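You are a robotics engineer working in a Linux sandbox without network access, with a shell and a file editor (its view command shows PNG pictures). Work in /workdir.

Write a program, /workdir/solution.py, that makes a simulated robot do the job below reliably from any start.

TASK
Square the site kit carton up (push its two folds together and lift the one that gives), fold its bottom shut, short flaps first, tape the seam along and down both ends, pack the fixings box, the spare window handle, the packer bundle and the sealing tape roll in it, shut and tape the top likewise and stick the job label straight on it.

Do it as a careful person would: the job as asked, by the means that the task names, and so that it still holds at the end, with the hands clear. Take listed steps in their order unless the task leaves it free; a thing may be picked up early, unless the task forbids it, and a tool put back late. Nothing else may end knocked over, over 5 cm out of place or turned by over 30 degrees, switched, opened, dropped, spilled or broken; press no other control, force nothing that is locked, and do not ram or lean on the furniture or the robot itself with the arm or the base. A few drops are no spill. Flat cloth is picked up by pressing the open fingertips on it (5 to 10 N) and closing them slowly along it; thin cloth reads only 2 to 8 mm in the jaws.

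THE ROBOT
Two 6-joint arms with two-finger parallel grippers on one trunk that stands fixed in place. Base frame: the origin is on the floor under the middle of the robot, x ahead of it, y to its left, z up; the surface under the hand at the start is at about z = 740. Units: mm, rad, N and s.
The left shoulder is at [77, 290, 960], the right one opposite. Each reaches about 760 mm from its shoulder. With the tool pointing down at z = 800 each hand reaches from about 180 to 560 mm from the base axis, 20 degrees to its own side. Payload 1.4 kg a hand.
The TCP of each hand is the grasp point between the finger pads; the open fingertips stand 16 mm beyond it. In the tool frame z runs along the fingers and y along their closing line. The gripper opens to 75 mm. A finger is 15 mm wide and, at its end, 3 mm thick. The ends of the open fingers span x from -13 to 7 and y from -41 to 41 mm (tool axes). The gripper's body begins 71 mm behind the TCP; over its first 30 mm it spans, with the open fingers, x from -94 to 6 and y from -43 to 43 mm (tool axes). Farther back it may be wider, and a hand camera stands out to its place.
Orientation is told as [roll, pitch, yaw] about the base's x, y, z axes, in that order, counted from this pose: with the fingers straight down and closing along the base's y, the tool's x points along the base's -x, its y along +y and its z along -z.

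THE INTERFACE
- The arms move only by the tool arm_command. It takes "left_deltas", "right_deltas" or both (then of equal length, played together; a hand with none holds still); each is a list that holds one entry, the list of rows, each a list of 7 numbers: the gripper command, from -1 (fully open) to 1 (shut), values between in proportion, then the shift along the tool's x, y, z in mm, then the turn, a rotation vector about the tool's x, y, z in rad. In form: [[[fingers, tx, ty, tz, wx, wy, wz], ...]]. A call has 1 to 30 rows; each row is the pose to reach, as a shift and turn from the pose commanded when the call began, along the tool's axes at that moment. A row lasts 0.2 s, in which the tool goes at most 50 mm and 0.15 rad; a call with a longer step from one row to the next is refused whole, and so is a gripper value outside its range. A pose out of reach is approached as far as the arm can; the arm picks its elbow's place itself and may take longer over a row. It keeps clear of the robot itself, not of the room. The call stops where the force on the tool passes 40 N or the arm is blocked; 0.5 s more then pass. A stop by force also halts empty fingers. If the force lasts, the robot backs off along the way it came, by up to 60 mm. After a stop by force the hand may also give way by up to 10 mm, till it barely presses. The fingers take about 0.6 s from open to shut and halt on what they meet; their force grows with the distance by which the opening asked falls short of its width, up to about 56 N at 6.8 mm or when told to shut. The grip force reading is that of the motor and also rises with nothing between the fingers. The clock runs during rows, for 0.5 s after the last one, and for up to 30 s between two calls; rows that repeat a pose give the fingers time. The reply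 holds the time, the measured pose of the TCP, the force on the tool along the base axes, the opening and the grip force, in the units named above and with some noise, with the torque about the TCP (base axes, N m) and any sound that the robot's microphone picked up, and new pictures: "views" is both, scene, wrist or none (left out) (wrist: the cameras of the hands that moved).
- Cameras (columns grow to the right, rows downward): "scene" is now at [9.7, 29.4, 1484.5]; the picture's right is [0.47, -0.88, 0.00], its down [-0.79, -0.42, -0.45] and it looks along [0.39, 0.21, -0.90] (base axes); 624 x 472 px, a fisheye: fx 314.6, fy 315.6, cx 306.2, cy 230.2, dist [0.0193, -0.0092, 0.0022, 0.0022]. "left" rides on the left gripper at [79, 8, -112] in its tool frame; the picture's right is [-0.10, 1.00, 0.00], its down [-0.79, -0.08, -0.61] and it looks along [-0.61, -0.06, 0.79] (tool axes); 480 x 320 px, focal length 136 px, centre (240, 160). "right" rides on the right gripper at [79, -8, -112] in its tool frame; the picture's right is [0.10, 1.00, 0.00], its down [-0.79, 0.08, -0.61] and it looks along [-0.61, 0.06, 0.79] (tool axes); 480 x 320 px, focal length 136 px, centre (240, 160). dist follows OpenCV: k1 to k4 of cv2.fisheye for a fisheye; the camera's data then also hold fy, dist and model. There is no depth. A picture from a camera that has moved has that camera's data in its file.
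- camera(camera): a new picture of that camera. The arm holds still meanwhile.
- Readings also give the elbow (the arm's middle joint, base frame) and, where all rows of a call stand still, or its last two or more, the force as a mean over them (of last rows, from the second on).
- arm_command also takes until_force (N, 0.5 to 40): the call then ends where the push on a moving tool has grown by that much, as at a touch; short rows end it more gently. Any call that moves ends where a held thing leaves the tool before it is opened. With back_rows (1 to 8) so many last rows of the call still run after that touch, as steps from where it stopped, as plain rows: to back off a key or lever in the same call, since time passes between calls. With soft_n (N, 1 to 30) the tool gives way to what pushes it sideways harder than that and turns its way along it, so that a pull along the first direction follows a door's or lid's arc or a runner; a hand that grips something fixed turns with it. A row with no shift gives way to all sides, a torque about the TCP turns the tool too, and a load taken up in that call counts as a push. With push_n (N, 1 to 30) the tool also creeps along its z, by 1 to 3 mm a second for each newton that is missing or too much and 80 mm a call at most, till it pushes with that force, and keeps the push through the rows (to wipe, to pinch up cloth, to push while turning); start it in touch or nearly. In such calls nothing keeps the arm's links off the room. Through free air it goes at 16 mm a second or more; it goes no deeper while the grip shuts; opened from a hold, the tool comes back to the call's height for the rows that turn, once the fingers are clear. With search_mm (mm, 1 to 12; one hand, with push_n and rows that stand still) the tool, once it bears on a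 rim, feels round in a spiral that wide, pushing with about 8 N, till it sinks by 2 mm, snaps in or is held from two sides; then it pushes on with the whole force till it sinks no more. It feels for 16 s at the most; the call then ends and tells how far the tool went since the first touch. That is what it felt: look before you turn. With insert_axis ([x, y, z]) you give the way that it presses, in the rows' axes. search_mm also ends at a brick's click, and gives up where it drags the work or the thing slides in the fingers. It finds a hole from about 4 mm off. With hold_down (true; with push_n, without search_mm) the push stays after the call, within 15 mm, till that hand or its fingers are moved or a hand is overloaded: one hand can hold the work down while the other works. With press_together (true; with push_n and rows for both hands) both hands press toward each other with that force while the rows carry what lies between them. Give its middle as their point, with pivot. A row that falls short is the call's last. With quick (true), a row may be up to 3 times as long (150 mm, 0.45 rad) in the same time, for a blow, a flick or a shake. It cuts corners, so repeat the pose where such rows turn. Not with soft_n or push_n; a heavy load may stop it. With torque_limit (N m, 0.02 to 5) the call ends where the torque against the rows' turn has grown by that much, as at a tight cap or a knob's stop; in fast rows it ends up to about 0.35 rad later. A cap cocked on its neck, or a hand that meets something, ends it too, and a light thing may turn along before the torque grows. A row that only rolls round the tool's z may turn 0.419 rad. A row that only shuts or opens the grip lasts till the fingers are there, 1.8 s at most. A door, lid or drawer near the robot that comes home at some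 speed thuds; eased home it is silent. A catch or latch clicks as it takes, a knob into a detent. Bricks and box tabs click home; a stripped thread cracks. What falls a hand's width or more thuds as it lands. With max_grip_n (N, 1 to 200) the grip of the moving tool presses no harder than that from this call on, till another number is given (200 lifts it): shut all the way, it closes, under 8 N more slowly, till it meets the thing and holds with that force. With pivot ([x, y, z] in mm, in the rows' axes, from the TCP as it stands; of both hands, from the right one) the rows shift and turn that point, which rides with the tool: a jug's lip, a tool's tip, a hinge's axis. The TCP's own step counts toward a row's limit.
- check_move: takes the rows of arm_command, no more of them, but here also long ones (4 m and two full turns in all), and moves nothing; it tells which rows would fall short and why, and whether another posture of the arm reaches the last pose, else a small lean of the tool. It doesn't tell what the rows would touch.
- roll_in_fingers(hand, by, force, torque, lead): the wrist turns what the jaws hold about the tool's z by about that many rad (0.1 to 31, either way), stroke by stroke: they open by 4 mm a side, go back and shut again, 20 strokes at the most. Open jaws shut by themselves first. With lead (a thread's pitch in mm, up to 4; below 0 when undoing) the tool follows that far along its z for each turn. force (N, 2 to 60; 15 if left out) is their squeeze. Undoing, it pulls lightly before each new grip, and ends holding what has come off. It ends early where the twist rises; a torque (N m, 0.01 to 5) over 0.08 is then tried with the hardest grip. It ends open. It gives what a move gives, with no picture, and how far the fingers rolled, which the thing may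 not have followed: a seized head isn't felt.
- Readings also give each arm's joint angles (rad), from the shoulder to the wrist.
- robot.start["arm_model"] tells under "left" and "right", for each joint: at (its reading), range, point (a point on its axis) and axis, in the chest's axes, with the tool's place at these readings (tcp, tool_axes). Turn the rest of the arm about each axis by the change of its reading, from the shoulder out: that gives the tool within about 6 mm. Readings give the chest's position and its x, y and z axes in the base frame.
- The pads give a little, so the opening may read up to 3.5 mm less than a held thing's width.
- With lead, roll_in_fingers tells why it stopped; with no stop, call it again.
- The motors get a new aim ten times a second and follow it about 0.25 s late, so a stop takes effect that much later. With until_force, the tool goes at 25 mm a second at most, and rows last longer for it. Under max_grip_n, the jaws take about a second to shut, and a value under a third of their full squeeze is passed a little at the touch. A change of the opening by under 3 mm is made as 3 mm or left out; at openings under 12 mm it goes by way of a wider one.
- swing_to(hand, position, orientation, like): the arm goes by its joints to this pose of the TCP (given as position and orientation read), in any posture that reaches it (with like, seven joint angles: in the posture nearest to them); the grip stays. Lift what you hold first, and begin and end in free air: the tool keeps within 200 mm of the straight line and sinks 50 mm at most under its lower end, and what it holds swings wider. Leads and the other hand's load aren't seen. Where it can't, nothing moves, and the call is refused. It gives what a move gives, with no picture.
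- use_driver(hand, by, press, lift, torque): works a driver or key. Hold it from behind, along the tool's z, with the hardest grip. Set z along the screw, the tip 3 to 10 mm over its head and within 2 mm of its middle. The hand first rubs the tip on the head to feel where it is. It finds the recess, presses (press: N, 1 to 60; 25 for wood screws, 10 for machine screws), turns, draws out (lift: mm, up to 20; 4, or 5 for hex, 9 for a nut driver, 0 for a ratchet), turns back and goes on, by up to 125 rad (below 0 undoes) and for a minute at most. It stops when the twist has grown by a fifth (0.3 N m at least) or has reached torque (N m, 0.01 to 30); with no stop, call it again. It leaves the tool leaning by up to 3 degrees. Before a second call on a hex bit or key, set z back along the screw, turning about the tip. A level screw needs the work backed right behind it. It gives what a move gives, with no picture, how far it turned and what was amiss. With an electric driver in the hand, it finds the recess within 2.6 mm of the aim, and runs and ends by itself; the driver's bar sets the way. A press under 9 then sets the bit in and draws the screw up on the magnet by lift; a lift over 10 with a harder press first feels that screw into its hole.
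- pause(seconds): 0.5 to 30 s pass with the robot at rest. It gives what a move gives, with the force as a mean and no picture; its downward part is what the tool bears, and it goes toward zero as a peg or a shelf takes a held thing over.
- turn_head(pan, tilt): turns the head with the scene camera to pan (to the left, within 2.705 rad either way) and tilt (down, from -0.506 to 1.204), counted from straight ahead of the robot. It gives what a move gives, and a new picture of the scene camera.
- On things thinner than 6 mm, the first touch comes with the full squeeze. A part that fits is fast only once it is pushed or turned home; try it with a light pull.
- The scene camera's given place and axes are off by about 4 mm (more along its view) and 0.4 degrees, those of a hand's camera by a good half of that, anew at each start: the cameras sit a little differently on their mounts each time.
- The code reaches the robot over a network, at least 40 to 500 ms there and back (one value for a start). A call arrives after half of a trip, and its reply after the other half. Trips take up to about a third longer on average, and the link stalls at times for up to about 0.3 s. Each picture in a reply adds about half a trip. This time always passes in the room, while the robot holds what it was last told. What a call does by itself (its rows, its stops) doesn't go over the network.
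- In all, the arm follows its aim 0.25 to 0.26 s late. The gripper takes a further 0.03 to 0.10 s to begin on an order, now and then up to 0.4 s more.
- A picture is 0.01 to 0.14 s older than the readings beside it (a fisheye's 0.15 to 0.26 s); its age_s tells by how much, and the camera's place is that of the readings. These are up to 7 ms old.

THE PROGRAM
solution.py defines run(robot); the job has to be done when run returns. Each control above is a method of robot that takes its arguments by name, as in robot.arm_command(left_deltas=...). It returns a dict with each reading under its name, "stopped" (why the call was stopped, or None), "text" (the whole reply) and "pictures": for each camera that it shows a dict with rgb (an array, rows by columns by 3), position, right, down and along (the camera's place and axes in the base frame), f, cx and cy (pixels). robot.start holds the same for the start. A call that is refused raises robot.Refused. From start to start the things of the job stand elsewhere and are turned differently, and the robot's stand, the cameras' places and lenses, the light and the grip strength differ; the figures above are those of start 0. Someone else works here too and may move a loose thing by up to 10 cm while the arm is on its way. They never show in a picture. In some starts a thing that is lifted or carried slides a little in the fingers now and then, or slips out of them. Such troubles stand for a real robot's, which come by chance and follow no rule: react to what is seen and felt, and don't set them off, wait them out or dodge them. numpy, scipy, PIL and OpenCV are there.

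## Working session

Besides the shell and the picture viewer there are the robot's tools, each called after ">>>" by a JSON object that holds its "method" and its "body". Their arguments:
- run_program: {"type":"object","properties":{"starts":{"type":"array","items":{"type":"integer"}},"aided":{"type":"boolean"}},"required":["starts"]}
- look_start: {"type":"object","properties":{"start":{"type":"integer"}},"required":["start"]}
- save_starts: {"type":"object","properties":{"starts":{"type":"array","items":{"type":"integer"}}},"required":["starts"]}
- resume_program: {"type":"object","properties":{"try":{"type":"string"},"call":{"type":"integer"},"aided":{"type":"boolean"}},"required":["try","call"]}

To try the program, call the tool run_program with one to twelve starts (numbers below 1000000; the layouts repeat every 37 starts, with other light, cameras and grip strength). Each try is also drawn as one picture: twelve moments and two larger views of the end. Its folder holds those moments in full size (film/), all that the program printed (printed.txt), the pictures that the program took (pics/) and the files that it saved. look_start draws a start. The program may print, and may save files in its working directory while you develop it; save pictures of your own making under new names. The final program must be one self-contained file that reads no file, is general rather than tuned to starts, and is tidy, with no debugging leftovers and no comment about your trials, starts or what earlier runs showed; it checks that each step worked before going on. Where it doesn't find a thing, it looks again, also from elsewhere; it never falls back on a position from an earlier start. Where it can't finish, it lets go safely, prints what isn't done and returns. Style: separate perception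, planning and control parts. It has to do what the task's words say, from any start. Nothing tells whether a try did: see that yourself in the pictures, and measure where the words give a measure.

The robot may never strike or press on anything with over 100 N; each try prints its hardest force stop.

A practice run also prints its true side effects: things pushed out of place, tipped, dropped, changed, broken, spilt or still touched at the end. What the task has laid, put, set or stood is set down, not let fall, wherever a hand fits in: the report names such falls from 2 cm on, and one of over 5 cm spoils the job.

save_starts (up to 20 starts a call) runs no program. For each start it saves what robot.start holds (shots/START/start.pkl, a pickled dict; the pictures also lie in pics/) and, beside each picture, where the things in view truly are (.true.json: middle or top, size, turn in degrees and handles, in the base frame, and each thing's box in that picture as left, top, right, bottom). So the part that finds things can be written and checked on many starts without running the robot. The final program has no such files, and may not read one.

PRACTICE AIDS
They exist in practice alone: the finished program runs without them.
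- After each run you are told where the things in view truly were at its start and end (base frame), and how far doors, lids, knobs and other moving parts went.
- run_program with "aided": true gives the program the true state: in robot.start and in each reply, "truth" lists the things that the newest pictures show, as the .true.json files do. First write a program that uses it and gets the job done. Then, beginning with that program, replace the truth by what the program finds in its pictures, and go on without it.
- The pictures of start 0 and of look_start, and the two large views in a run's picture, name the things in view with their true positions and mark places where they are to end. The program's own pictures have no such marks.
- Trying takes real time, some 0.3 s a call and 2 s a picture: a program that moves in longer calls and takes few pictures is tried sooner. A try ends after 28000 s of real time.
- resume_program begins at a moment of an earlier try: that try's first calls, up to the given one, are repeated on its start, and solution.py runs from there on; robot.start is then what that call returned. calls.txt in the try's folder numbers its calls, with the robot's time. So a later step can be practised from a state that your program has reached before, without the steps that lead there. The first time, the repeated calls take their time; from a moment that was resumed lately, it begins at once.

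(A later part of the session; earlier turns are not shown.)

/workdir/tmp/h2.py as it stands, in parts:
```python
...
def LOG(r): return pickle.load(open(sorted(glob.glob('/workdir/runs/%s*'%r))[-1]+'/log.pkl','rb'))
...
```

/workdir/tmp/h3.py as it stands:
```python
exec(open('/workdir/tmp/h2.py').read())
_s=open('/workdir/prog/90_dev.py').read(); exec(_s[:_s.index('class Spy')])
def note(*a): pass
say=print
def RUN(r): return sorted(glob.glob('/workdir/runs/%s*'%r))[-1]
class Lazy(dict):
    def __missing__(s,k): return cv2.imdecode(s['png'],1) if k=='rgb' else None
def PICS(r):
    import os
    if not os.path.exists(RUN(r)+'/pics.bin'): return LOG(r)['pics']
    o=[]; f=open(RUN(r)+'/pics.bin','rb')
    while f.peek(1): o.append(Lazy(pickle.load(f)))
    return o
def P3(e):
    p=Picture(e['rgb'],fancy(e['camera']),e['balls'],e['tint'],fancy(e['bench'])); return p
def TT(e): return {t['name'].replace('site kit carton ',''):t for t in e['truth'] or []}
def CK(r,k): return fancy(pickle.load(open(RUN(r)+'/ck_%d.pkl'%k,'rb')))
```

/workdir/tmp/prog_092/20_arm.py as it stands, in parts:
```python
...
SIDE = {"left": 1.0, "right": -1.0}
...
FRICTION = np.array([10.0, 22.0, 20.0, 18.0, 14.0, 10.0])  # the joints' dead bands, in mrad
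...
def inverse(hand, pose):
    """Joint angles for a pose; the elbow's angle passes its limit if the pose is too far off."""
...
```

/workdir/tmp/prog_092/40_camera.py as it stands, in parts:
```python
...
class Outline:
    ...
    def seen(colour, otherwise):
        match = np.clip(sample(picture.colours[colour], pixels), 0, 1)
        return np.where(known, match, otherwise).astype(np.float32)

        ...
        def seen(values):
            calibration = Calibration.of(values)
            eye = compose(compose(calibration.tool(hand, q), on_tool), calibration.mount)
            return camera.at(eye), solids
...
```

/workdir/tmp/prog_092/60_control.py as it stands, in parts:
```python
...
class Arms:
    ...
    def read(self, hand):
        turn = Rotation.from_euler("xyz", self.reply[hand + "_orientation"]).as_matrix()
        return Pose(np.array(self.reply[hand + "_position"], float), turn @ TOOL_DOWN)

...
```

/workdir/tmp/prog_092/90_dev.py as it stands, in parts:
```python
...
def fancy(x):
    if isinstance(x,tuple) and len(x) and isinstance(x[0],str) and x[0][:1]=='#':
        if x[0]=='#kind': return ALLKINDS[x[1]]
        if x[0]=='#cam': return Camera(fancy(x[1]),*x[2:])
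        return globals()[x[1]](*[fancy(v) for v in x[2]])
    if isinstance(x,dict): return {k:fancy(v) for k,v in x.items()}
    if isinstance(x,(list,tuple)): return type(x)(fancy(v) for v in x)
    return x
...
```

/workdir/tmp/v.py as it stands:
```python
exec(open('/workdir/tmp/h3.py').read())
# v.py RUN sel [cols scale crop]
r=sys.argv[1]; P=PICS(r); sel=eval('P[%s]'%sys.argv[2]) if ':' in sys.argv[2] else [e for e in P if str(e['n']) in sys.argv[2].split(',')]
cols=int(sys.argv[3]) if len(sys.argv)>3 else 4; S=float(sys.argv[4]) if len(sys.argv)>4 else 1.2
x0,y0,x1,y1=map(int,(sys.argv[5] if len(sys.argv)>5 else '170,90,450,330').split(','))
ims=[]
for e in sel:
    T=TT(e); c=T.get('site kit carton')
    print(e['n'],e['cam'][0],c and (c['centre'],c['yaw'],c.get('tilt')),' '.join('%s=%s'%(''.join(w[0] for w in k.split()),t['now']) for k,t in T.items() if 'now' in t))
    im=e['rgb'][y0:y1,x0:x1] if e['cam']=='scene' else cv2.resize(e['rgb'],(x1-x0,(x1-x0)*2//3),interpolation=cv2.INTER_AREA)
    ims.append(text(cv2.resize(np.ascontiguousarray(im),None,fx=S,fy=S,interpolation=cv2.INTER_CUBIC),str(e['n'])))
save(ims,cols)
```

```bash
cd /workdir && cat tmp/qq.py; python3 tmp/qq.py 092_start549 right 901 914 | cut -c1-220; python3 - <<'E'
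exec(open('/workdir/tmp/h3.py').read())
for c in LOG('092_start549')['calls']:
    if 905<=c['n']<=914: print(c['n'],c['name'],c['stack'][:6],c['reply']['right_joint angles'])
E
grep -v find runs/092_start549/notes.txt | tail -32 | head -8 | cut -c1-200
```

```text
exec(open('/workdir/tmp/h3.py').read())
np.set_printoptions(precision=2,suppress=True,linewidth=220)
r,h,a,b=sys.argv[1],sys.argv[2],int(sys.argv[3]),int(sys.argv[4])
C=LOG(r)['calls']
for c,nx in zip(C,C[1:]+C[-1:]):
    if a<=c['n']<=b and c['name']!='camera':
        x=c['reply']; told=fancy(nx['told'])[h]
        names=[s.split(':')[0] for s in c['stack']]
        print(c['n'],'/'.join(names[1:4]),np.round(x[h+'_position']),'told',told.p.round(),'q',np.delete(np.array(x[h+'_joint angles']),2),'dq',inverse(h,told)-np.delete(np.array(x[h+'_joint angles']),2),np.round(x[h+'_force']),x[h+'_opening'],(x.get('stopped') or '')[:30])
901 move/settle/go [216. -24. 949.] told [220. -22. 976.] q [ 1.3  -0.35  3.04 -0.98  1.87 -0.7 ] dq [-0.   -0.04 -0.01 -0.06  0.01 -0.04] [ 0.  0. -4.] 21.9 
902 move/settle/go [190. -22. 958.] told [194. -15. 990.] q [ 1.44 -0.5   3.   -0.76  1.99 -0.64] dq [ 0.01 -0.03 -0.03 -0.06  0.03 -0.03] [ 1.  0. -6.] 21.9 
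903 move/settle/go [164. -87. 972.] told [166. -86. 995.] q [ 1.62 -1.25  3.05 -0.04  2.18 -0.59] dq [ 0.01 -0.03 -0.02 -0.04  0.02 -0.03] [ 1.  2. -5.] 21.9 
904 move/follow/follow [164. -87. 972.] told [166. -86. 995.] q [ 1.63 -1.25  3.05 -0.04  2.18 -0.59] dq [ 0.01 -0.03 -0.02 -0.04  0.02 -0.03] [ 1.  1. -5.] 21.9 
905 move/travel/rest [164. -87. 972.] told [166. -86. 995.] q [ 1.63 -1.25  3.05 -0.04  2.18 -0.59] dq [ 0.01 -0.03 -0.02 -0.04  0.02 -0.04] [ 2.  1. -5.] 21.9 
906 move/travel/rest [164. -87. 972.] told [166. -86. 995.] q [ 1.63 -1.25  3.05 -0.04  2.18 -0.59] dq [ 0.01 -0.03 -0.02 -0.04  0.02 -0.04] [ 1.  1. -4.] 21.9 
907 move/relax/withdraw [164. -84. 980.] told [ 166.  -82. 1008.] q [ 1.62 -1.25  3.05 -0.08  2.18 -0.59] dq [ 0.   -0.02 -0.03 -0.06  0.02 -0.04] [-0. -0. -3.] 21.9 
908 withdraw/tape/attempt [164. -84. 980.] told [ 166.  -82. 1008.] q [ 1.62 -1.25  3.05 -0.08  2.18 -0.59] dq [ 0.01 -0.02 -0.03 -0.06  0.02 -0.04] [ 1. -0. -4.] 21.9 
909 move/back_off/withdraw [ 142. -121. 1010.] told [ 144. -125. 1027.] q [ 2.02 -1.51  2.92  0.34  2.57 -0.5 ] dq [ 0.02 -0.01 -0.03 -0.01  0.04 -0.02] [ 1.  1. -5.] 21.9 
910 move/travel/put [  75.  -85. 1516.] told [  61. -115. 1549.] q [ 1.4  -0.6   1.41  0.04  1.45  0.04] dq [ 0.05 -0.01 -0.05 -0.09 -0.01 -0.04] [-2.  0. -8.] 21.9 
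911 move/travel/put [ 201. -208. 1492.] told [ 178. -220. 1518.] q [ 0.97 -0.79  1.58 -0.01  1.94 -0.09] dq [ 0.88  0.01  0.09 -0.7   0.33 -0.9 ] [-0.  1. -2.] 21.9 
912 move/relax/withdraw [ 200. -207. 1491.] told [ 178. -220. 1517.] q [ 0.98 -0.79  1.58 -0.01  1.94 -0.1 ] dq [ 1.14  0.05  0.1  -0.98  0.35 -1.25] [-1.  0. -3.] 21.9 
913 move/relax/withdraw [ 200. -206. 1492.] told [ 178. -220. 1517.] q [ 0.97 -0.79  1.58 -0.01  1.93 -0.08] dq [ 1.14  0.05  0.1  -0.98  0.36 -1.27] [-1.  1. -4.] 21.9 
914 move/relax/withdraw [ 200. -206. 1492.] told [ 178. -220. 1517.] q [ 0.97 -0.79  1.58 -0.01  1.93 -0.08] dq [ 1.14  0.05  0.1  -0.98  0.36 -1.27] [-0.  1. -4.] 21.9 
905 arm_command ['play:2098', 'move:2123', 'travel:2196', 'rest:2213', 'run_the_gun_over:3010', 'tape:2983'] [1.627, -1.255, 0.0, 3.053, -0.037, 2.183, -0.586]
906 arm_command ['play:2098', 'move:2123', 'travel:2196', 'rest:2213', 'run_the_gun_over:3010', 'tape:2983'] [1.627, -1.255, 0.0, 3.053, -0.037, 2.183, -0.586]
907 arm_command ['play:2098', 'move:2123', 'relax:2161', 'withdraw:2862', 'tape:2984', 'attempt:3129'] [1.623, -1.25, 0.0, 3.053, -0.082, 2.178, -0.586]
908 pause ['wait:2155', 'withdraw:2864', 'tape:2984', 'attempt:3129', 'run:3212', '<module>:74'] [1.621, -1.25, 0.0, 3.053, -0.084, 2.178, -0.586]
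909 arm_command ['play:2098', 'move:2123', 'back_off:2167', 'withdraw:2875', 'tape:2984', 'attempt:3129'] [2.023, -1.51, 0.0, 2.922, 0.34, 2.574, -0.501]
910 arm_command ['play:2098', 'move:2123', 'travel:2196', 'put:2808', 'withdraw:2878', 'tape:2984'] [1.398, -0.6, 0.0, 1.41, 0.035, 1.449, 0.044]
911 arm_command ['play:2098', 'move:2123', 'travel:2196', 'put:2808', 'withdraw:2878', 'tape:2984'] [0.967, -0.791, 0.0, 1.58, -0.009, 1.939, -0.093]
912 arm_command ['play:2098', 'move:2123', 'relax:2161', 'withdraw:2862', 'attempt:3128', 'run:3212'] [0.977, -0.791, 0.0, 1.583, -0.01, 1.941, -0.098]
913 arm_command ['play:2098', 'move:2123', 'relax:2161', 'withdraw:2862', 'attempt:3128', 'run:3212'] [0.97, -0.791, 0.0, 1.583, -0.01, 1.93, -0.082]
914 arm_command ['play:2098', 'move:2123', 'relax:2161', 'withdraw:2862', 'attempt:3128', 'run:3212'] [0.97, -0.791, 0.0, 1.583, -0.01, 1.93, -0.082]
#888 felt [1. 0. 0.] 12.39
#889 tape [-125.5    0.   -21.    43. ] [1.5 0.  0. ] miss [-0.6 -5.7  1.1] F [ 2.9  0.4 -2.1] 
#890 tape [-125.5    0.   -21.    43. ] [3. 0. 0.] miss [ 2.1 -5.6 -0.3] F [ 5.5  2.  -3.6] 
#892 tape [-125.5    0.   -21.    43. ] [5. 0. 0.] miss [ 3.3 -6.4 -3.5] F [ 7.3  2.  -3.3] rip
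#893 tape [-125.5    0.   -21.    43. ] [7. 0. 0.] miss [ 5.  -5.9 -3.3] F [ 9.9  2.7 -4.3] 
#894 tape [-125.5    0.   -30.    43. ] [7. 0. 0.] miss [4.9 0.2 2. ] F [10.2  3.  -4.5] rip
#895 tape [-125.5    0.   -40.    43. ] [7. 0. 0.] miss [5.  5.7 7.2] F [ 9.6  2.6 -4. ] 
#896 tape [-125.5    0.   -50.    43. ] [7. 0. 0.] miss [4.9 5.4 4.6] F [ 8.7  1.4 -3.2] 
```

View /workdir/runs/092_start549/film.png

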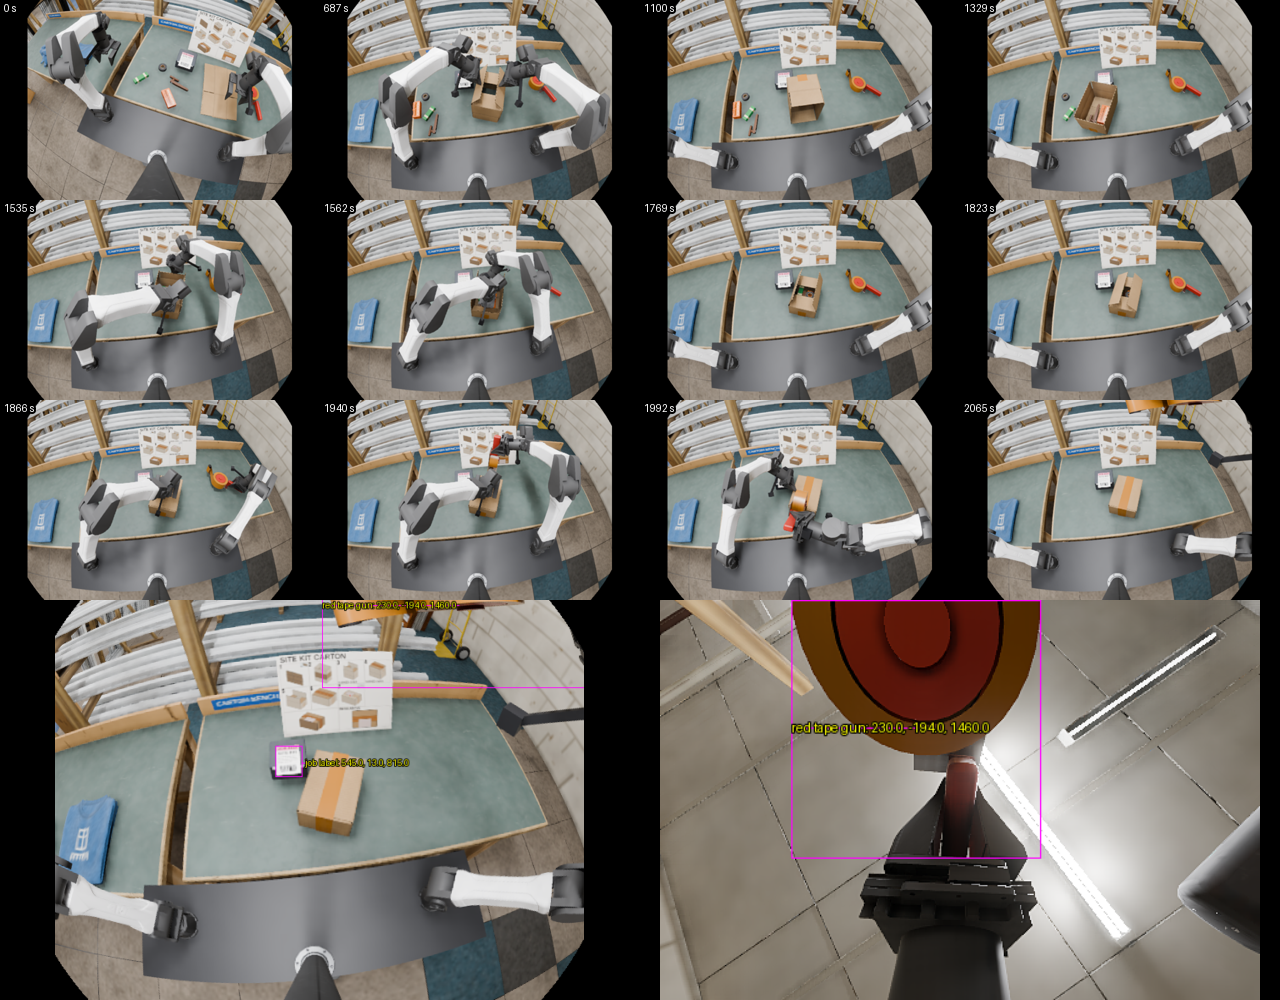

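```bash
cd /workdir && cat prog/65_skills.py | sed -n 1,215p; grep -v find runs/092_start452/notes.txt | awk -F'[# ]' '$2>=335 && $2<=366' | cut -c1-200
```

```text
class Skills:
    """The motions that touch things. Each begins with the hands at its first aims, in free air."""

    def __init__(self, arms):
        self.arms = arms

    def miss(self, paths):
        """How far the worse hand is from the end of its path."""
        return max(np.linalg.norm(self.arms.reached(hand, path[-1]) - path[-1].point)
                   for hand, path in paths.items())

    def follow(self, paths, step=6.0, stay=0):
        self.arms.move(step, 0.06, stay, **paths)
        note('follow',{h:(self.arms.reached(h,p[-1])-p[-1].point).round().tolist() for h,p in paths.items()})
        return self.miss(paths)

    def holds(self, hand):
        return self.arms.asked[hand] == 0 and self.arms.opening(hand) > 9

    def grip(self, hand, thing, grasp):
        arms, grip, pose = self.arms, GRIPS[thing.kind], compose(thing.frame, grasp)
        for height, tries in ((50, 1), (43, 1), (36, 1), (22, 1), (10, 1), (0, 2)):
            over = arms.settle(hand, Aim(above(pose, height)), tries, tries - 1.0, step=8)[2] - pose.p[2] - height
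            expect(height > 10 or over < 11, f"the fingers land on the {thing.kind.name}")
        arms.fingers(grip.force, **{hand: 0.0})
        note('grip',thing.kind.name,arms.opening(hand),arms.pose(hand).p-pose.p)
        expect(self.holds(hand) and arms.opening(hand) < grip.width + 12 + 10 * lean_of(grasp),
               f"the {thing.kind.name} is not in the jaws")
        arms.load[hand] = Load(grip.weight, balance_point(thing.kind, grasp), carried(thing, grasp))

    def lift(self, hand, height):
        pose = self.arms.pose(hand)
        self.arms.move(6.0, stay=1, **{hand: [Aim(raised(pose, 15))]})
        self.arms.move(12.0, stay=1, **{hand: [Aim(above(pose, height))]})

    def slide(self, hand, thing, grasp, spot):
        """Moves a gripped thing along the bench, which bears half of its weight."""
        arms = self.arms
        arms.load[hand] = arms.load[hand]._replace(weight=arms.load[hand].weight / 2)
        path = [Aim(compose(pose_of(between(thing.spot, spot, share)), grasp)) for share in np.linspace(0, 1, 9)]
        self.follow({hand: path}, 8, 1)
        arms.settle(hand, path[-1], 6, 4.0, UP)
        arms.load[hand] = NOTHING
        arms.trim[hand] = np.zeros(3)
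        arms.move(4.0, stay=1, **{hand: [Aim(arms.pose(hand))]})
        arms.fingers(**{hand: jaws_for(thing.kind, grasp)})
        arms.move(10.0, **{hand: [Aim(above(arms.pose(hand), HOVER))]})

    def lower(self, hand, pose, height):
        """Lowers a held thing to a pose and hands its weight over. Gives how far it stays above."""
        arms, load = self.arms, self.arms.load[hand]
        arms.settle(hand, Aim(above(pose, height)), 3)
        arms.trim[hand][2] = 0.0
        arms.settle(hand, Aim(raised(pose, 12)), 2, step=10, against=UP)
        arms.load[hand] = load._replace(weight=0.0)
        for down in (1, 3, 6):
            over = arms.settle(hand, Aim(pose, -down * UP), 1, step=4)[2] - pose.p[2]
            if over < 3:
                break
        else:
            arms.move(4.0, stay=1, **{hand: [Aim(raised(pose, over))]})
        arms.load[hand] = load
        return over

    def set_down(self, hand, pose, height, aside=(0, 0, 0)):
        """From a height above the pose, and a step aside each time that something is in the way."""
        arms = self.arms
        for n, leeway in enumerate((14, 14, 44)):
            place = Pose(pose.p + n * np.array(aside), pose.R)
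            if self.lower(hand, place, height) < leeway:
                break
            note('caught',arms.pose(hand).p-pose.p)
        else:
            arms.move(10.0, **{hand: [Aim(above(place, height))]})
            raise Trouble(f"what the {hand} hand holds does not go down")
        note('set',arms.opening(hand),arms.pose(hand).p-pose.p)
        self.let_go(hand, 8 if height > HOVER else 18)
        arms.move(10.0, **{hand: [Aim(above(place, height))]})

    def let_go(self, hand, by):
        """Opens the jaws a little, and again if the thing has turned and jams between them."""
        for _ in range(3):
            self.arms.fingers(**{hand: min(self.arms.opening(hand) + by, WIDE_OPEN)})
            if self.arms.squeeze(hand) < 2.5:
                break
        self.arms.load[hand] = NOTHING

    def drag(self, drag):
        def paths(spots, up=0.0, down=0.0):
            return {press.hand: [pressing_on(press, spot, up, down) for spot in spots] for press in drag.presses}

        start, down = drag.thing.spot, 11.0 if drag.thing.kind is GUN else 7.0 if is_flat(drag.thing) else 4.0
        self.follow(paths([start], 6))
        self.follow(paths([start], 0, down), stay=1)
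        self.follow(paths([between(start, drag.spot, share) for share in np.linspace(0, 1, 9)], 0, down), 8)
        for _ in range(2):
            for hand, (aim,) in paths([drag.spot]).items():
                self.arms.trim[hand] += np.clip(aim.point - self.arms.reached(hand, aim), -15, 15) * (1, 1, 0)
            self.follow(paths([drag.spot], 0, down), stay=1)
        self.arms.trim = {hand: np.zeros(3) for hand in SIDE}
        self.follow(paths([drag.spot], 0, down))
        self.follow(paths([drag.spot], 40), 10)

    def push_folds_together(self, frame):
        """Gives the places, in the flat carton's frame, where the fingertips meet its folds."""
        def tips():
            return {hand: seen_from(frame, Pose(self.arms.tip(hand), frame.R)).p for hand in SIDE}

        def at(places, out, push, down):
            return {hand: [at_fold(hand, frame, places[hand] - SIDE[hand] * out * X, push, down)] for hand in SIDE}

        self.follow(at({hand: fold + 2 * UP for hand, fold in FLAT_FOLDS.items()}, 18, 0, 3), 8)
        self.follow(at({hand: FLAT_FOLDS[hand] + tip * UP for hand, tip in tips().items()}, -10, 3, 1.5), 4)
        met = tips()
        note('folds',met)
        expect(abs(met["right"][0] - met["left"][0] - LENGTH - WIDTH - 8) < 22, "the fingertips miss the folds")
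        self.follow({hand: [opening_up(hand, frame, met[hand], 0)] for hand in SIDE}, 5)
        return tips()

    def open_up(self, lying):
        """Lifts the fold that gives, and takes it past square because the card springs back.
        Till its new creases give way the carton rises like a plank, and is pushed harder."""
        def through(first, last, harder=0.0):
            self.follow(both(lambda hand, angle: opening_up(hand, frame, starts[hand], angle, harder),
                             np.linspace(first, last, 2 + int(abs(last - first) / 5))), stay=2 * (last < 70))

        def flat():
            note('span',np.linalg.norm(self.arms.tip("right") - self.arms.tip("left")))
            return np.linalg.norm(self.arms.tip("right") - self.arms.tip("left")) > LENGTH + WIDTH - 22

        frame, angle = lying.frame, lying.angles[0]
        starts = FLAT_FOLDS
        if is_flat(lying):
            starts = self.push_folds_together(frame)
            through(0, 60)
            angle = 60
            for harder in (3, 7, 11, 15, 19):
                if not flat():
                    break
                through(68, 68, harder)
            if flat():
                through(60, 0)
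                raise Trouble("the carton stays flat")
        through(angle, 100)
        through(100, 143)
        self.arms.wait(8)
        back = [opening_up("right", frame, starts["right"], angle) for angle in (130, 110, 100)]
        self.follow({"right": back[:2] + [Aim(raised(back[2].pose, 55))]}, 10)

    def reach_flap(self, hand, before, at):
        for aim in (before, at):
            self.arms.settle(hand, Aim(aim.pose), 3)

    def pinch_flap(self, hand):
        self.arms.fingers(25.0, **{hand: 0.0})
        note('pinch',self.arms.opening(hand))
        expect(1 < self.arms.opening(hand) < 15, "the flap is not in the jaws")

    def crease(self, crease, carton, start):
        def path(angles, down):
            return {crease.hand: [creasing(crease, carton, angle, 0, down) for angle in angles]}

        self.reach_flap(crease.hand, creasing(crease, carton, start, 50), creasing(crease, carton, start))
        self.pinch_flap(crease.hand)
        self.follow(path([start], 6), 4, 1)
        self.follow(path(np.linspace(start, CREASED, 9), 6), 4, 5)
        self.follow(path(np.linspace(CREASED, CREASE_REST, 5), 4), 5)
        self.follow(path([CREASE_REST], 0), 5)
        self.arms.fingers(**{crease.hand: 40.0})
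        self.follow({crease.hand: [creasing(crease, carton, CREASE_REST, 60)]}, 8)

    def move_by_the_flap(self, hold):
        """Slanted jaws would break the flap's crease, so they first lift it into line with them."""
        def path(first, last, count):
            return {"left": [by_the_flap(hold, share, 0, CARTON_WEIGHT * np.clip(min(10 * share - 2, 8 - 10 * share), 0, 1))
                             for share in np.linspace(first, last, count)]}

        arms, in_line = self.arms, 0.0
        self.reach_flap("left", by_the_flap(hold, 0, 50), by_the_flap(hold, 0))
        for lifted in range(7, hold.slant - 8, 7):
            arms.fingers(25.0, left=10 + 0.7 * (hold.slant + 7 - lifted))
            arms.trim["left"][2] = max(arms.trim["left"][2], 6)
            in_line = np.interp(lifted, 90 - np.array(TIPPED[1]), TIPPED[0])
            arms.settle("left", by_the_flap(hold, in_line), 3, 5.0)
            note('cage',lifted,arms.opening('left'),arms.pose('left').p-by_the_flap(hold,in_line).pose.p)
        self.pinch_flap("left")
        arms.trim["left"] /= 2
        self.follow(path(in_line, 1, 21), 8, 2)
        self.arms.fingers(left=40.0)
        self.follow({"left": [by_the_flap(hold, 1, 60)]}, 8)

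    def shift(self, hold):
        """Takes the carton between the fingertips and sets it down where the hold ends."""
        def spread():
            return np.linalg.norm(self.arms.tip("left") - self.arms.tip("right")) - 2 * hold.half

        self.follow(both(lambda hand, force: swinging(hand, hold, 0, force), (0, SQUEEZE)), 5, 1)
        for first, last in ((0, 0.3), (0.3, 0.7), (0.7, 1)):
            note('spread',spread())
            expect(abs(spread()) < 25, "the carton is not between the fingertips")
            self.follow(both(lambda hand, share: swinging(hand, hold, share, SQUEEZE),
                             np.linspace(first, last, 7)), 8, 2 * (last > 0.5))
        self.follow({hand: [swinging(hand, hold, 1), beside(hand, hold, True)] for hand in SIDE})

    def bend_flaps(self, on_flap, carton, angles, seconds):
        """Takes a pair of flaps through some angles, each hand pushing square on its flap and as
        hard as that needs, and keeps them so while the creases set. Tells whether they went all the way."""
        def reached(hand, angle):
            tip = self.arms.reached(hand, on_flap(hand, carton, angle))
            return min(angle + np.arange(-30, 16),
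                       key=lambda tried: np.linalg.norm(on_flap(hand, carton, tried).point - tip))

        pushes, bent, back = dict.fromkeys(SIDE, 2.5), dict.fromkeys(SIDE, angles[0]), []
        for angle in angles:
            for _ in range(6):
#335 follow {'left': [-4.0, -2.0, 1.0], 'right': [11.0, -2.0, 6.0]}
#335 bend 90.00 [ 8.1 10. ] [1. 6.]
#336 follow {'left': [-3.0, -2.0, 1.0], 'right': [11.0, -5.0, 3.0]}
#336 bend 90.00 [ 8.2 10. ] [1. 3.]
#338 follow {'left': [1.0, -4.0, -5.0], 'right': [10.0, -4.0, 4.0]}
#339 == 5 fold the bottom long flaps cpu 8.29 clock 859.00
#343 look [('leaf', [819.0, -370.0, 0.0]), ('cart', [352.0, -170.0, -18.0]), ('tape', [503.0, -679.0, 34.0]), ('labe', [552.0, -69.0, -13.0]), ('fixi', [320.0, 284.0, -2.0]), ('wind', [337.0, 210.0, -
#344 taped 0.14 0.00 [88.  88.  52.8 52.6]
#345 look [('leaf', [819.0, -370.0, 0.0]), ('cart', [352.0, -170.0, -18.0]), ('tape', [503.0, -679.0, 34.0]), ('labe', [551.0, -69.0, -13.0]), ('fixi', [320.0, 284.0, -2.0]), ('wind', [337.0, 210.0, -
#348 confirm tape gun right [ 3.7  2.2 -0.3] 0.65 89
#353 TROUBLE the fingers land on the tape gun
#356 look [('leaf', [819.0, -370.0, 0.0]), ('cart', [351.0, -170.0, -18.0]), ('tape', [503.0, -679.0, 34.0]), ('labe', [552.0, -69.0, -13.0]), ('fixi', [320.0, 284.0, -2.0]), ('wind', [337.0, 210.0, -
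#357 taped 0.14 0.00 [88.  88.  52.4 51.9]
#358 look [('leaf', [819.0, -370.0, 0.0]), ('cart', [351.0, -170.0, -18.0]), ('tape', [503.0, -679.0, 34.0]), ('labe', [552.0, -69.0, -13.0]), ('fixi', [320.0, 284.0, -2.0]), ('wind', [337.0, 210.0, -
#360 confirm tape gun right [ 3.9  2.  -0.4] 0.65 92
#365 TROUBLE the fingers land on the tape gun
```

```bash
cd /workdir && python3 tmp/qq.py 092_start452 right 346 354 | cut -c1-200; echo; grep -v find runs/088_start452/notes.txt | grep -E 'grip tape' | head -3; grep -v find runs/092_start526/notes.txt | grep -E 'grip tape|confirm tape'| head -12; python3 tmp/v.py 092_start452 345,348 2 1.3; grep -n "GRIPS = " -B6 -A14 prog/45_moves.py
```

```text
346 fingers/approach/take [ 121. -576. 1026.] told [ 119. -579. 1015.] q [-1.41  0.1   1.53  1.38  1.45 -0.05] dq [ 0.04  0.08 -0.04  0.04  0.1   0.02] [ 0.  1. -1.] 56.3 
347 move/travel/approach [ 449. -728.  902.] told [ 439. -718.  847.] q [-0.92  0.75  1.26  0.58  1.54  1.69] dq [ 0.01  0.08  0.03 -0.01  0.04 -0.02] [-2.  2. -0.] 56.3 
349 move/settle/grip [ 455. -731.  892.] told [ 445. -719.  837.] q [-0.91  0.78  1.24  0.57  1.55  1.71] dq [ 0.01  0.08  0.03 -0.01  0.04 -0.03] [-2.  2. -0.] 56.3 
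350 move/settle/grip [ 457. -732.  886.] told [ 441. -716.  824.] q [-0.91  0.78  1.28  0.51  1.55  1.71] dq [ 0.01  0.07  0.06 -0.01  0.04 -0.03] [2. 0. 0.] 56.3 
351 move/settle/grip [ 455. -730.  873.] told [ 437. -713.  810.] q [-0.91  0.79  1.33  0.46  1.55  1.71] dq [ 0.    0.08  0.06 -0.01  0.03 -0.03] [-0. -1.  0.] 56.3 
352 move/settle/grip [ 456. -732.  854.] told [ 436. -714.  790.] q [-0.91  0.82  1.35  0.41  1.55  1.71] dq [ 0.    0.08  0.06 -0.01  0.03 -0.03] [ 0. -1.  0.] 56.3 
353 move/settle/grip [ 457. -734.  834.] told [ 436. -716.  772.] q [-0.91  0.86  1.35  0.36  1.55  1.71] dq [-0.    0.08  0.05 -0.01  0.03 -0.04] [-0.  1.  2.] 56.3 
354 move/relax/withdraw [ 467. -744.  872.] told [ 457. -734.  834.] q [-0.91  0.82  1.32  0.37  1.53  1.74] dq [ 0.    0.04  0.03 -0.    0.02 -0.03] [-0.  1. -0.] 56.3 

#304 grip tape gun 21.80 [ 4.7 -1.1 12.1]
#326 grip tape gun 21.80 [ 0.3 -0.2 -1.2]
#739 grip tape gun 21.80 [ 0.1  0.2 -0.7]
#315 confirm tape gun right [6.2 5.5 0.7] 0.65 122
#323 grip tape gun 21.80 [ 5.  -2.7 13.5]
#352 confirm tape gun right [4.3 1.2 0.9] 0.69 143
#359 grip tape gun 21.80 [ 0.5  0.2 -0.7]
#382 confirm tape gun right [6.  3.9 1. ] 0.76 121
#390 grip tape gun 21.80 [1. 0. 5.]
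#417 confirm tape gun right [4.  1.5 1. ] 0.67 143
#425 grip tape gun 21.80 [ 1.2 -0.1 -0.7]
#816 confirm tape gun right [4.4 1.9 1.1] 0.67 141
#823 grip tape gun 21.80 [-0.1 -0.1 -0.2]
#875 confirm tape gun right [3.7 2.  1.3] 0.67 141
#882 grip tape gun 21.80 [ 0.4  0.6 -0.8]
345 s None 
348 r None 
236-
237-# Picking things up. For each: its width, where it may be gripped along it, the middle of its
238-# section there, how far the fingertips stay above its base, how far the jaws may lean, the hardest
239-# grip that it takes, and its weight.
240-
241-Grip = namedtuple("Grip", "width xs y z above lean force weight")
242:GRIPS = {FIXINGS: Grip(50.0, (0, -18, 18, -36, 36), 0.0, 16.0, 7.0, 16.0, 20.0, 1.5),
243-         HANDLE: Grip(13.0, (18, 36, 52), -7.0, 9.0, 3.0, 24.0, 45.0, 1.5),
244-         BUNDLE: Grip(29.0, (0, -18, 18, -34, 34), 0.0, 12.0, 7.0, 18.0, 25.0, 0.6),
245-         ROLL: Grip(54.0, (0,), 0.0, 10.0, 6.0, 0.0, 18.0, 0.4),
246-         GUN: Grip(23.0, (-62,), -16.5, 29.0, 10.0, 45.0, 200.0, 5.3)}
247-HOVER = 60.0
248-
249-
250-def lean_of(pose):
251-    """The sine of the angle between the jaws' closing line and the level."""
252-    return abs(pose.R[2, 1])
253-
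254-
255-def is_slid(kind, grasp):
256-    """The gun would swing in a leaning grip, so then it stays on the bench."""
```

View /workdir/tmp/m.png

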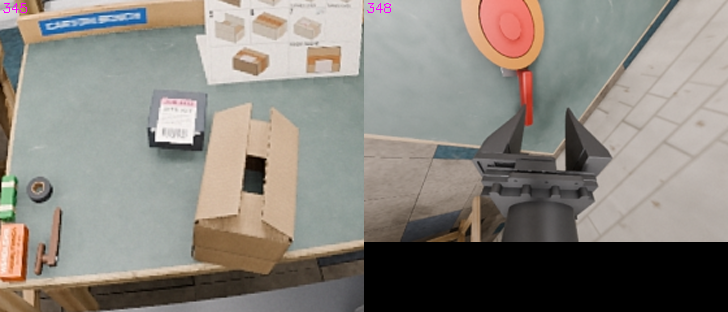

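```bash
cd /workdir && python3 - <<'E'
exec(open('/workdir/tmp/h3.py').read())
np.set_printoptions(precision=2,suppress=True,linewidth=220)
C=LOG('092_start452')['calls']; h='right'
for c,nx in zip(C,C[1:]):
    names=[s.split(':')[0] for s in c['stack']]
    x=c['reply']; told=fancy(nx['told'])[h]
    if c['name']=='swing_to' or 'rest' in names and abs(x['right_position'][1])>500 and c['n']>150 or any('reach' in k for k in x):
        print(c['n'],c['name'],'/'.join(names[1:5]),np.round(x[h+'_position']-told.p),inverse(h,told)-np.delete(np.array(x[h+'_joint angles']),2),[ (k,v) for k,v in x.items() if 'reach' in k])
E
grep -E "short|TROUBLE" runs/092_start452/notes.txt | cut -c1-200
```

```text
1 swing_to survey/prepare/attempt/run [0. 0. 0.] [-0. -0.  0.  0. -0.  0.] []
2 swing_to survey/prepare/attempt/run [-1.  0. -1.] [-0.    0.01 -0.01  0.01 -0.01  0.  ] []
161 arm_command move/travel/rest/look [ 1.  2. 11.] [ 0.04  0.08 -0.04  0.04  0.08  0.02] []
188 arm_command move/travel/rest/look [ 1.  1. 12.] [ 0.04  0.07 -0.03  0.04  0.08  0.02] []
189 arm_command move/travel/rest/look [ 1.  1. 12.] [ 0.04  0.07 -0.03  0.04  0.08  0.02] []
224 arm_command move/travel/rest/withdraw [ 4.  2. 13.] [ 0.04  0.08 -0.04  0.04  0.1   0.01] []
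255 arm_command move/travel/rest/look [ 4.  3. 12.] [ 0.04  0.07 -0.03  0.04  0.1   0.01] []
259 arm_command move/travel/approach/shift [ 4.  2. 12.] [ 0.04  0.07 -0.03  0.04  0.1   0.01] [('left hand out of reach, approached as far as the arm can', 'row 1 (row 1: joint 4 at its end (1 is at the shoulder); short by 11.0 mm and 0.035 rad)')]
274 swing_to travel/rest/look/bring [ 3.  1. 13.] [ 0.05  0.07 -0.03  0.04  0.1   0.02] []
275 arm_command move/travel/rest/look [ 3.  1. 13.] [ 0.05  0.07 -0.03  0.04  0.1   0.02] []
276 arm_command move/travel/rest/look [ 3.  1. 13.] [ 0.05  0.07 -0.03  0.04  0.1   0.02] []
294 arm_command move/travel/rest/look [ 1. -0. 12.] [ 0.05  0.06 -0.02  0.03  0.1   0.01] []
295 arm_command move/travel/rest/look [ 2.  0. 10.] [ 0.05  0.06 -0.02  0.03  0.1   0.01] []
313 arm_command move/travel/rest/look [ 0.  2. 12.] [ 0.04  0.08 -0.04  0.04  0.08  0.01] []
342 arm_command move/travel/rest/look [ 3.  3. 11.] [ 0.04  0.08 -0.04  0.04  0.1   0.02] []
355 arm_command move/travel/rest/withdraw [ 2. -3. 10.] [ 0.04  0.05 -0.02  0.04  0.08  0.01] []
367 arm_command move/travel/rest/withdraw [ 2. -3. 10.] [ 0.04  0.06 -0.02  0.04  0.08  0.01] []
379 arm_command move/travel/rest/withdraw [ 2. -2. 10.] [ 0.04  0.06 -0.02  0.04  0.08  0.01] []
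#219 TROUBLE the short flaps do not go down
#253 == 4 fold the bottom short flaps cpu 3.57 clock 639.40
#259 short left Shortfall(row=1, why='joint 4 at its end (1 is at the shoulder)', mm=11.0, rad=0.035)
#353 TROUBLE the fingers land on the tape gun
#365 TROUBLE the fingers land on the tape gun
#377 TROUBLE the fingers land on the tape gun
#389 TROUBLE the fingers land on the tape gun
```

```bash
cd /workdir && python3 - <<'E'
exec(open('/workdir/tmp/h3.py').read())
np.set_printoptions(precision=2,suppress=True,linewidth=220)
C=LOG('092_start452')['calls']; h='right'; last=None
print(set(k for c in C for k in c['reply']))
for c,nx in zip(C,C[1:]):
    names=[s.split(':')[0] for s in c['stack']]
    x=c['reply']; told=fancy(nx['told'])[h]
    if 128<c['n']<165 and (last is None or np.linalg.norm(last-told.p)>1):
        print(c['n'],'/'.join(names[1:5]),'%.0f'%x['clock'],np.round(x[h+'_position']),np.round(x[h+'_position']-told.p),np.array(x[h+'_joint angles']),inverse(h,told)-np.delete(np.array(x[h+'_joint angles']),2))
    last=told.p
E
```

```text
{'left_mean force', 'right_torque', 'clock', 'left_gripper_force', "right joints allow a turn about the tool's z of", 'stopped', 'right_joint angles', 'left_force', 'chest position', 'head pan, tilt', 'right_mean force', 'right_force', 'left_elbow', 'right_gripper_force', 'left_position', 'right_opening', 'right_elbow', 'chest axes', 'left_opening', "left joints allow a turn about the tool's z of", 'left hand out of reach, approached as far as the arm can', 'right_orientation', 'left_orientation', 'left_torque', 'left_joint angles', 'right_position'}
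132 move/travel/approach/move_thing 301 [ 439. -480.  818.] [ 2. -2.  7.] [-0.34  0.52  0.    1.86  0.52  1.56 -1.45] [ 0.01  0.01  0.01 -0.01  0.   -0.01]
135 move/follow/follow/drag 304 [ 440. -480.  783.] [ 3. -2.  7.] [-0.34  0.6   0.    1.89  0.41  1.57 -1.45] [ 0.    0.01  0.01 -0.01  0.   -0.01]
136 move/follow/follow/drag 308 [ 432. -476.  769.] [ 13. -10.  19.] [-0.34  0.63  0.    1.91  0.4   1.56 -1.45] [ 0.    0.04  0.02  0.01 -0.02 -0.  ]
137 move/follow/follow/drag 312 [ 376. -437.  770.] [ 28. -18.  15.] [-0.28  0.42  0.    2.3   0.15  1.58 -1.45] [ 0.01  0.01  0.03  0.07 -0.04  0.02]
138 move/follow/follow/drag 314 [ 364. -427.  770.] [ 28. -15.  15.] [-0.26  0.38  0.    2.36  0.14  1.58 -1.43] [ 0.    0.01  0.03  0.06 -0.04  0.02]
139 move/follow/follow/drag 315 [ 364. -427.  770.] [ 27. -14.  14.] [-0.26  0.38  0.    2.36  0.14  1.58 -1.43] [-0.    0.02  0.02  0.06 -0.04  0.01]
140 move/follow/follow/drag 316 [ 365. -429.  769.] [17. -9. 14.] [-0.26  0.4   0.    2.32  0.18  1.58 -1.43] [-0.01  0.03  0.01  0.04 -0.04  0.  ]
141 move/follow/follow/drag 319 [ 360. -427.  803.] [-4.  2. -6.] [-0.26  0.29  0.    2.28  0.36  1.57 -1.43] [-0.   -0.01 -0.01  0.    0.   -0.  ]
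144 move/travel/rest/look 338 [ 118. -580. 1008.] [-1. -1. -7.] [-1.36  0.19  0.    1.5   1.41  1.56 -0.04] [-0.   -0.01 -0.02  0.01 -0.01  0.01]
148 move/travel/approach/square 356 [ 436. -521.  816.] [-2. -3.  4.] [-0.55  0.91  0.    1.16  1.09  1.34 -0.79] [ 0.01  0.01 -0.   -0.01 -0.01 -0.01]
150 move/follow/follow/push_folds_together 359 [ 438. -519.  764.] [ 1. -5.  8.] [-0.54  0.98  0.    1.24  0.94  1.34 -0.79] [ 0.01  0.01  0.01 -0.01 -0.01 -0.  ]
151 move/follow/follow/push_folds_together 363 [ 429. -492.  756.] [  7. -24.  -2.] [-0.5   0.93  0.    1.39  0.85  1.33 -0.76] [ 0.03 -0.01  0.02  0.05 -0.04  0.03]
152 move/follow/follow/push_folds_together 367 [ 428. -489.  755.] [ 50. -92. -14.] [-0.5   0.92  0.    1.39  0.85  1.33 -0.76] [ 0.06  0.02  0.05  0.27 -0.22  0.07]
153 move/follow/follow/through 374 [ 435. -456.  887.] [ 49. -73.  29.] [-0.34  0.31  0.    1.86  0.52  1.57 -0.56] [ 0.06  0.02  0.05  0.2  -0.18  0.07]
154 move/follow/follow/through 376 [ 419. -410.  885.] [ 46. -54.  27.] [-0.24  0.22  0.    1.99  0.5   1.58 -0.48] [ 0.04  0.03  0.04  0.17 -0.17  0.07]
155 move/follow/follow/through 382 [ 386. -314.  892.] [ 21. -13.  24.] [ 0.14 -0.02  0.    2.29  0.34  1.91 -0.1 ] [ 0.01  0.03  0.02  0.05 -0.07  0.03]
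156 move/follow/follow/through 389 [ 381. -248.  859.] [ 29. -15.  23.] [0.38 0.11 0.   2.31 0.26 2.06 0.14] [ 0.03  0.02  0.03  0.05 -0.08  0.06]
157 move/follow/follow/through 391 [ 380. -233.  839.] [ 31. -15.  21.] [0.43 0.18 0.   2.32 0.2  2.08 0.18] [ 0.04  0.02  0.03  0.06 -0.08  0.07]
159 move/follow/follow/open_up 404 [ 394. -320.  959.] [12. -5. 16.] [ 0.15 -0.12  0.    2.14  0.52  1.98 -0.11] [-0.01  0.03 -0.    0.06 -0.07  0.01]
161 move/travel/rest/look 414 [ 120. -577. 1026.] [ 1.  2. 11.] [-1.41  0.1   0.    1.53  1.38  1.48 -0.05] [ 0.04  0.08 -0.04  0.04  0.08  0.02]
```

```bash
cd /workdir && cat > tmp/off.py <<'E'
exec(open('/workdir/tmp/h3.py').read())
import glob
np.set_printoptions(precision=2,suppress=True,linewidth=220)
allv=[]
for r in sorted(glob.glob('runs/08[78]_*')+glob.glob('runs/09[2-9]_*')+glob.glob('runs/1*')):
    r=r[5:]
    try: C=LOG(r)['calls']
    except Exception: continue
    o=[]; lag={h:0 for h in SIDE}; seen=set()
    for p,c,nx in zip(C,C[1:],C[2:]):
        names=[s.split(':')[0] for s in c['stack']]; pn=[s.split(':')[0] for s in p['stack']]
        for h in SIDE:
            x=p['reply']; told=fancy(c['told'])[h]
            lag[h]=max(lag[h],np.linalg.norm(x[h+'_position']-told.p))
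            if 'travel' in names and c['name']=='arm_command' and 'travel' not in pn and np.linalg.norm(fancy(nx['told'])[h].p-told.p)>5:
                held=x[h+'_gripper_force']>5 and x[h+'_opening']>9
                dq=inverse(h,told)-np.delete(np.array(x[h+'_joint angles']),2); v=np.abs(dq*1000/FRICTION).max()
                if not held:
                    allv.append(v)
                    if v>2.6 and h not in seen: o.append('#%d %s %.1f lag%.0f %s'%(c['n'],h[0],v,lag[h],pn[2:5][-1])); seen.add(h)
                    if v<2: seen.discard(h)
                lag[h]=0
    if o: print(r,'; '.join(o[:6]))
print(np.percentile(allv,[50,90,95,99,100]),len(allv))
E
OMP_NUM_THREADS=1 python3 tmp/off.py | cut -c1-260
```

```text
092_start452 #188 l 2.7 lag23 move_by_the_flap; #279 r 7.1 lag106 fold_long_flaps
092_start488 #1088 l 2.7 lag108 run_the_gun_over
092_start526 #369 l 9.2 lag117 hold_shut
[0.85 1.17 1.32 1.93 9.2 ] 2091
```

```bash
cd /workdir && grep -v find runs/092_start535/notes.txt | awk -F'[# ]' '$2>=610 && $2<=690' | cut -c1-330; python3 tmp/qq.py 092_start535 left 618 640 | cut -c1-150; python3 tmp/v.py 092_start535 614,620,640,645,650 3 0.8
```

```text
#614 set 15.60 [-7.5 -1.4 -1.2]
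#618 look [('leaf', [931.0, -193.0, 0.0]), ('cart', [442.0, 63.0, -19.0]), ('labe', [714.0, 133.0, 0.0]), ('seal', [449.0, 260.0, -3.0]), ('pack', [418.0, 328.0, 3.0]), ('tape', [422.0, -590.0, 39.0]), ('wind', [448.0, 401.0, 6.0])]
#621 confirm window handle left [ 0.9 -1.5 -0.9] 0.76 87
#628 grip window handle 15.50 [-0.5 -0.6 -1.7]
#631 TROUBLE stopped in row 3 (left hand): the held thing left the tool; the commanded pose is now the measured one
#635 look [('leaf', [931.0, -193.0, 0.0]), ('cart', [442.0, 63.0, -19.0]), ('labe', [714.0, 133.0, 0.0]), ('seal', [449.0, 260.0, -3.0]), ('pack', [418.0, 328.0, 3.0]), ('tape', [422.0, -590.0, 39.0]), ('wind', [461.0, 372.0, -28.0])]
#638 confirm window handle left [ 3.1 -0.6 -1.2] 0.77 86
#646 grip window handle 15.50 [-0.8 -0.2 -3.1]
#650 confirm carton [ 0.1  0.1 -0.1] [ 0.7 -1.2  1.9  0. ] 1.00 88
#656 set 15.50 [-7.8  9.2  2.8]
#658 == 9 pack the window handle cpu 2.36 clock 1499.90
#666 look [('leaf', [931.0, -193.0, 0.0]), ('cart', [442.0, 73.0, -19.0]), ('labe', [714.0, 133.0, -0.0]), ('seal', [449.0, 260.0, -3.0]), ('pack', [418.0, 328.0, 3.0]), ('tape', [422.0, -590.0, 39.0])]
#666 shift 1.16 [ 468 -100  -20] (0.0, {'left': 65, 'right': 65})
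#671 confirm carton [-0.2 -0.1 -0.1] [-0.6 -2.   2.1  0.5] 0.97 117
#672 follow {'left': [-6.0, -0.0, -6.0], 'right': [-0.0, 1.0, 5.0]}
#672 spread -2.68
#673 follow {'left': [-4.0, 7.0, -0.0], 'right': [6.0, 7.0, 5.0]}
#673 spread -3.52
#674 follow {'left': [-3.0, 3.0, 1.0], 'right': [5.0, 5.0, 3.0]}
#674 spread -5.15
#675 follow {'left': [-4.0, 3.0, -3.0], 'right': [4.0, 5.0, 3.0]}
#676 follow {'left': [1.0, -0.0, -1.0], 'right': [3.0, 1.0, -2.0]}
#680 look [('leaf', [931.0, -193.0, 0.0]), ('cart', [471.0, -97.0, -19.0]), ('labe', [713.0, 133.0, 0.0]), ('seal', [449.0, 260.0, -3.0]), ('pack', [418.0, 328.0, 3.0]), ('tape', [422.0, -590.0, 39.0])]
#685 TROUBLE the packer bundle is not seen
619 fingers/approach/take [ 125.  565. 1008.] told [ 123.  564. 1013.] q [-1.34  0.19  1.51  1.46  1.54 -0.06] dq [-0.   -0.01 -0.01  0.01  0.01  0.01
620 move/travel/approach [491. 399. 830.] told [496. 397. 823.] q [-0.23  0.65  1.56  0.62  1.52 -0.13] dq [ 0.    0.02 -0.   -0.02 -0.   -0.  ] [-0. 
622 move/settle/grip [498. 398. 820.] told [497. 395. 813.] q [-0.23  0.67  1.56  0.58  1.52 -0.14] dq [ 0.    0.01  0.01 -0.01 -0.01 -0.01] [0. 0. 1.
623 move/settle/grip [497. 396. 810.] told [496. 393. 802.] q [-0.22  0.68  1.59  0.55  1.51 -0.14] dq [ 0.    0.02  0.01 -0.01 -0.   -0.  ] [ 1. -0. 
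624 move/settle/grip [497. 395. 802.] told [496. 392. 793.] q [-0.22  0.7   1.6   0.52  1.52 -0.14] dq [ 0.    0.02  0.01 -0.01 -0.   -0.  ] [-0.  0. 
625 move/settle/grip [496. 395. 784.] told [496. 392. 777.] q [-0.22  0.73  1.62  0.47  1.51 -0.14] dq [ 0.    0.02 -0.   -0.01 -0.   -0.  ] [1. 0. 0.
626 move/settle/grip [498. 395. 773.] told [496. 392. 766.] q [-0.22  0.76  1.63  0.43  1.51 -0.14] dq [ 0.01  0.02  0.   -0.01 -0.   -0.  ] [-1. -0. 
627 move/settle/grip [498. 395. 764.] told [496. 392. 756.] q [-0.22  0.78  1.64  0.41  1.51 -0.14] dq [ 0.    0.02  0.   -0.01 -0.   -0.  ] [-1.  1. 
628 fingers/grip/take [496. 394. 762.] told [496. 392. 756.] q [-0.22  0.78  1.64  0.41  1.51 -0.14] dq [ 0.    0.01  0.   -0.01 -0.   -0.  ] [1. 0. 2
629 move/lift/pick [495. 394. 762.] told [497. 392. 773.] q [-0.22  0.78  1.64  0.41  1.51 -0.14] dq [ 0.   -0.03 -0.    0.02  0.    0.  ] [ 3.  1. -3
630 move/lift/pick [490. 392. 806.] told [497. 392. 818.] q [-0.22  0.68  1.61  0.54  1.51 -0.13] dq [ 0.   -0.02 -0.02  0.02  0.    0.  ] [ 1. -1. -3
631 move/travel/put_in [513. 356. 833.] told [513. 356. 833.] q [-0.13  0.68  1.49  0.64  1.52 -0.1 ] dq [ 0.  0. -0.  0. -0. -0.] [-0. -0.  0.] 0.0 s
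632 withdraw/attempt/run [513. 356. 833.] told [513. 356. 833.] q [-0.13  0.68  1.49  0.64  1.52 -0.1 ] dq [ 0.  0. -0.  0. -0. -0.] [ 0. -0. -0.] 0.0
633 travel/rest/withdraw [513. 356. 833.] told [513. 356. 833.] q [-0.13  0.68  1.49  0.64  1.52 -0.1 ] dq [ 0.  0. -0.  0. -0.  0.] [0. 0. 0.] 0.0 
634 move/travel/rest [ 127.  567. 1008.] told [ 123.  564. 1013.] q [-1.33  0.19  1.51  1.45  1.54 -0.06] dq [-0.01 -0.01 -0.    0.02  0.01  0.  ] [-0
636 fingers/approach/take [ 127.  566. 1009.] told [ 123.  564. 1013.] q [-1.33  0.19  1.5   1.45  1.54 -0.06] dq [-0.01 -0.01 -0.    0.01  0.01  0.  
637 move/travel/approach [500. 342. 830.] told [499. 339. 824.] q [-0.11  0.65  1.56  0.66  1.38 -0.58] dq [ 0.01  0.01  0.01 -0.01 -0.01 -0.01] [-2. 
639 move/settle/grip [502. 341. 820.] told [502. 337. 814.] q [-0.11  0.67  1.56  0.63  1.38 -0.6 ] dq [ 0.01  0.01  0.   -0.01 -0.01 -0.  ] [-3. -1. 
640 move/settle/grip [502. 337. 811.] told [501. 335. 803.] q [-0.1   0.68  1.58  0.61  1.38 -0.6 ] dq [ 0.    0.02  0.   -0.01 -0.01  0.  ] [-1. -0. 
650 s None 
```

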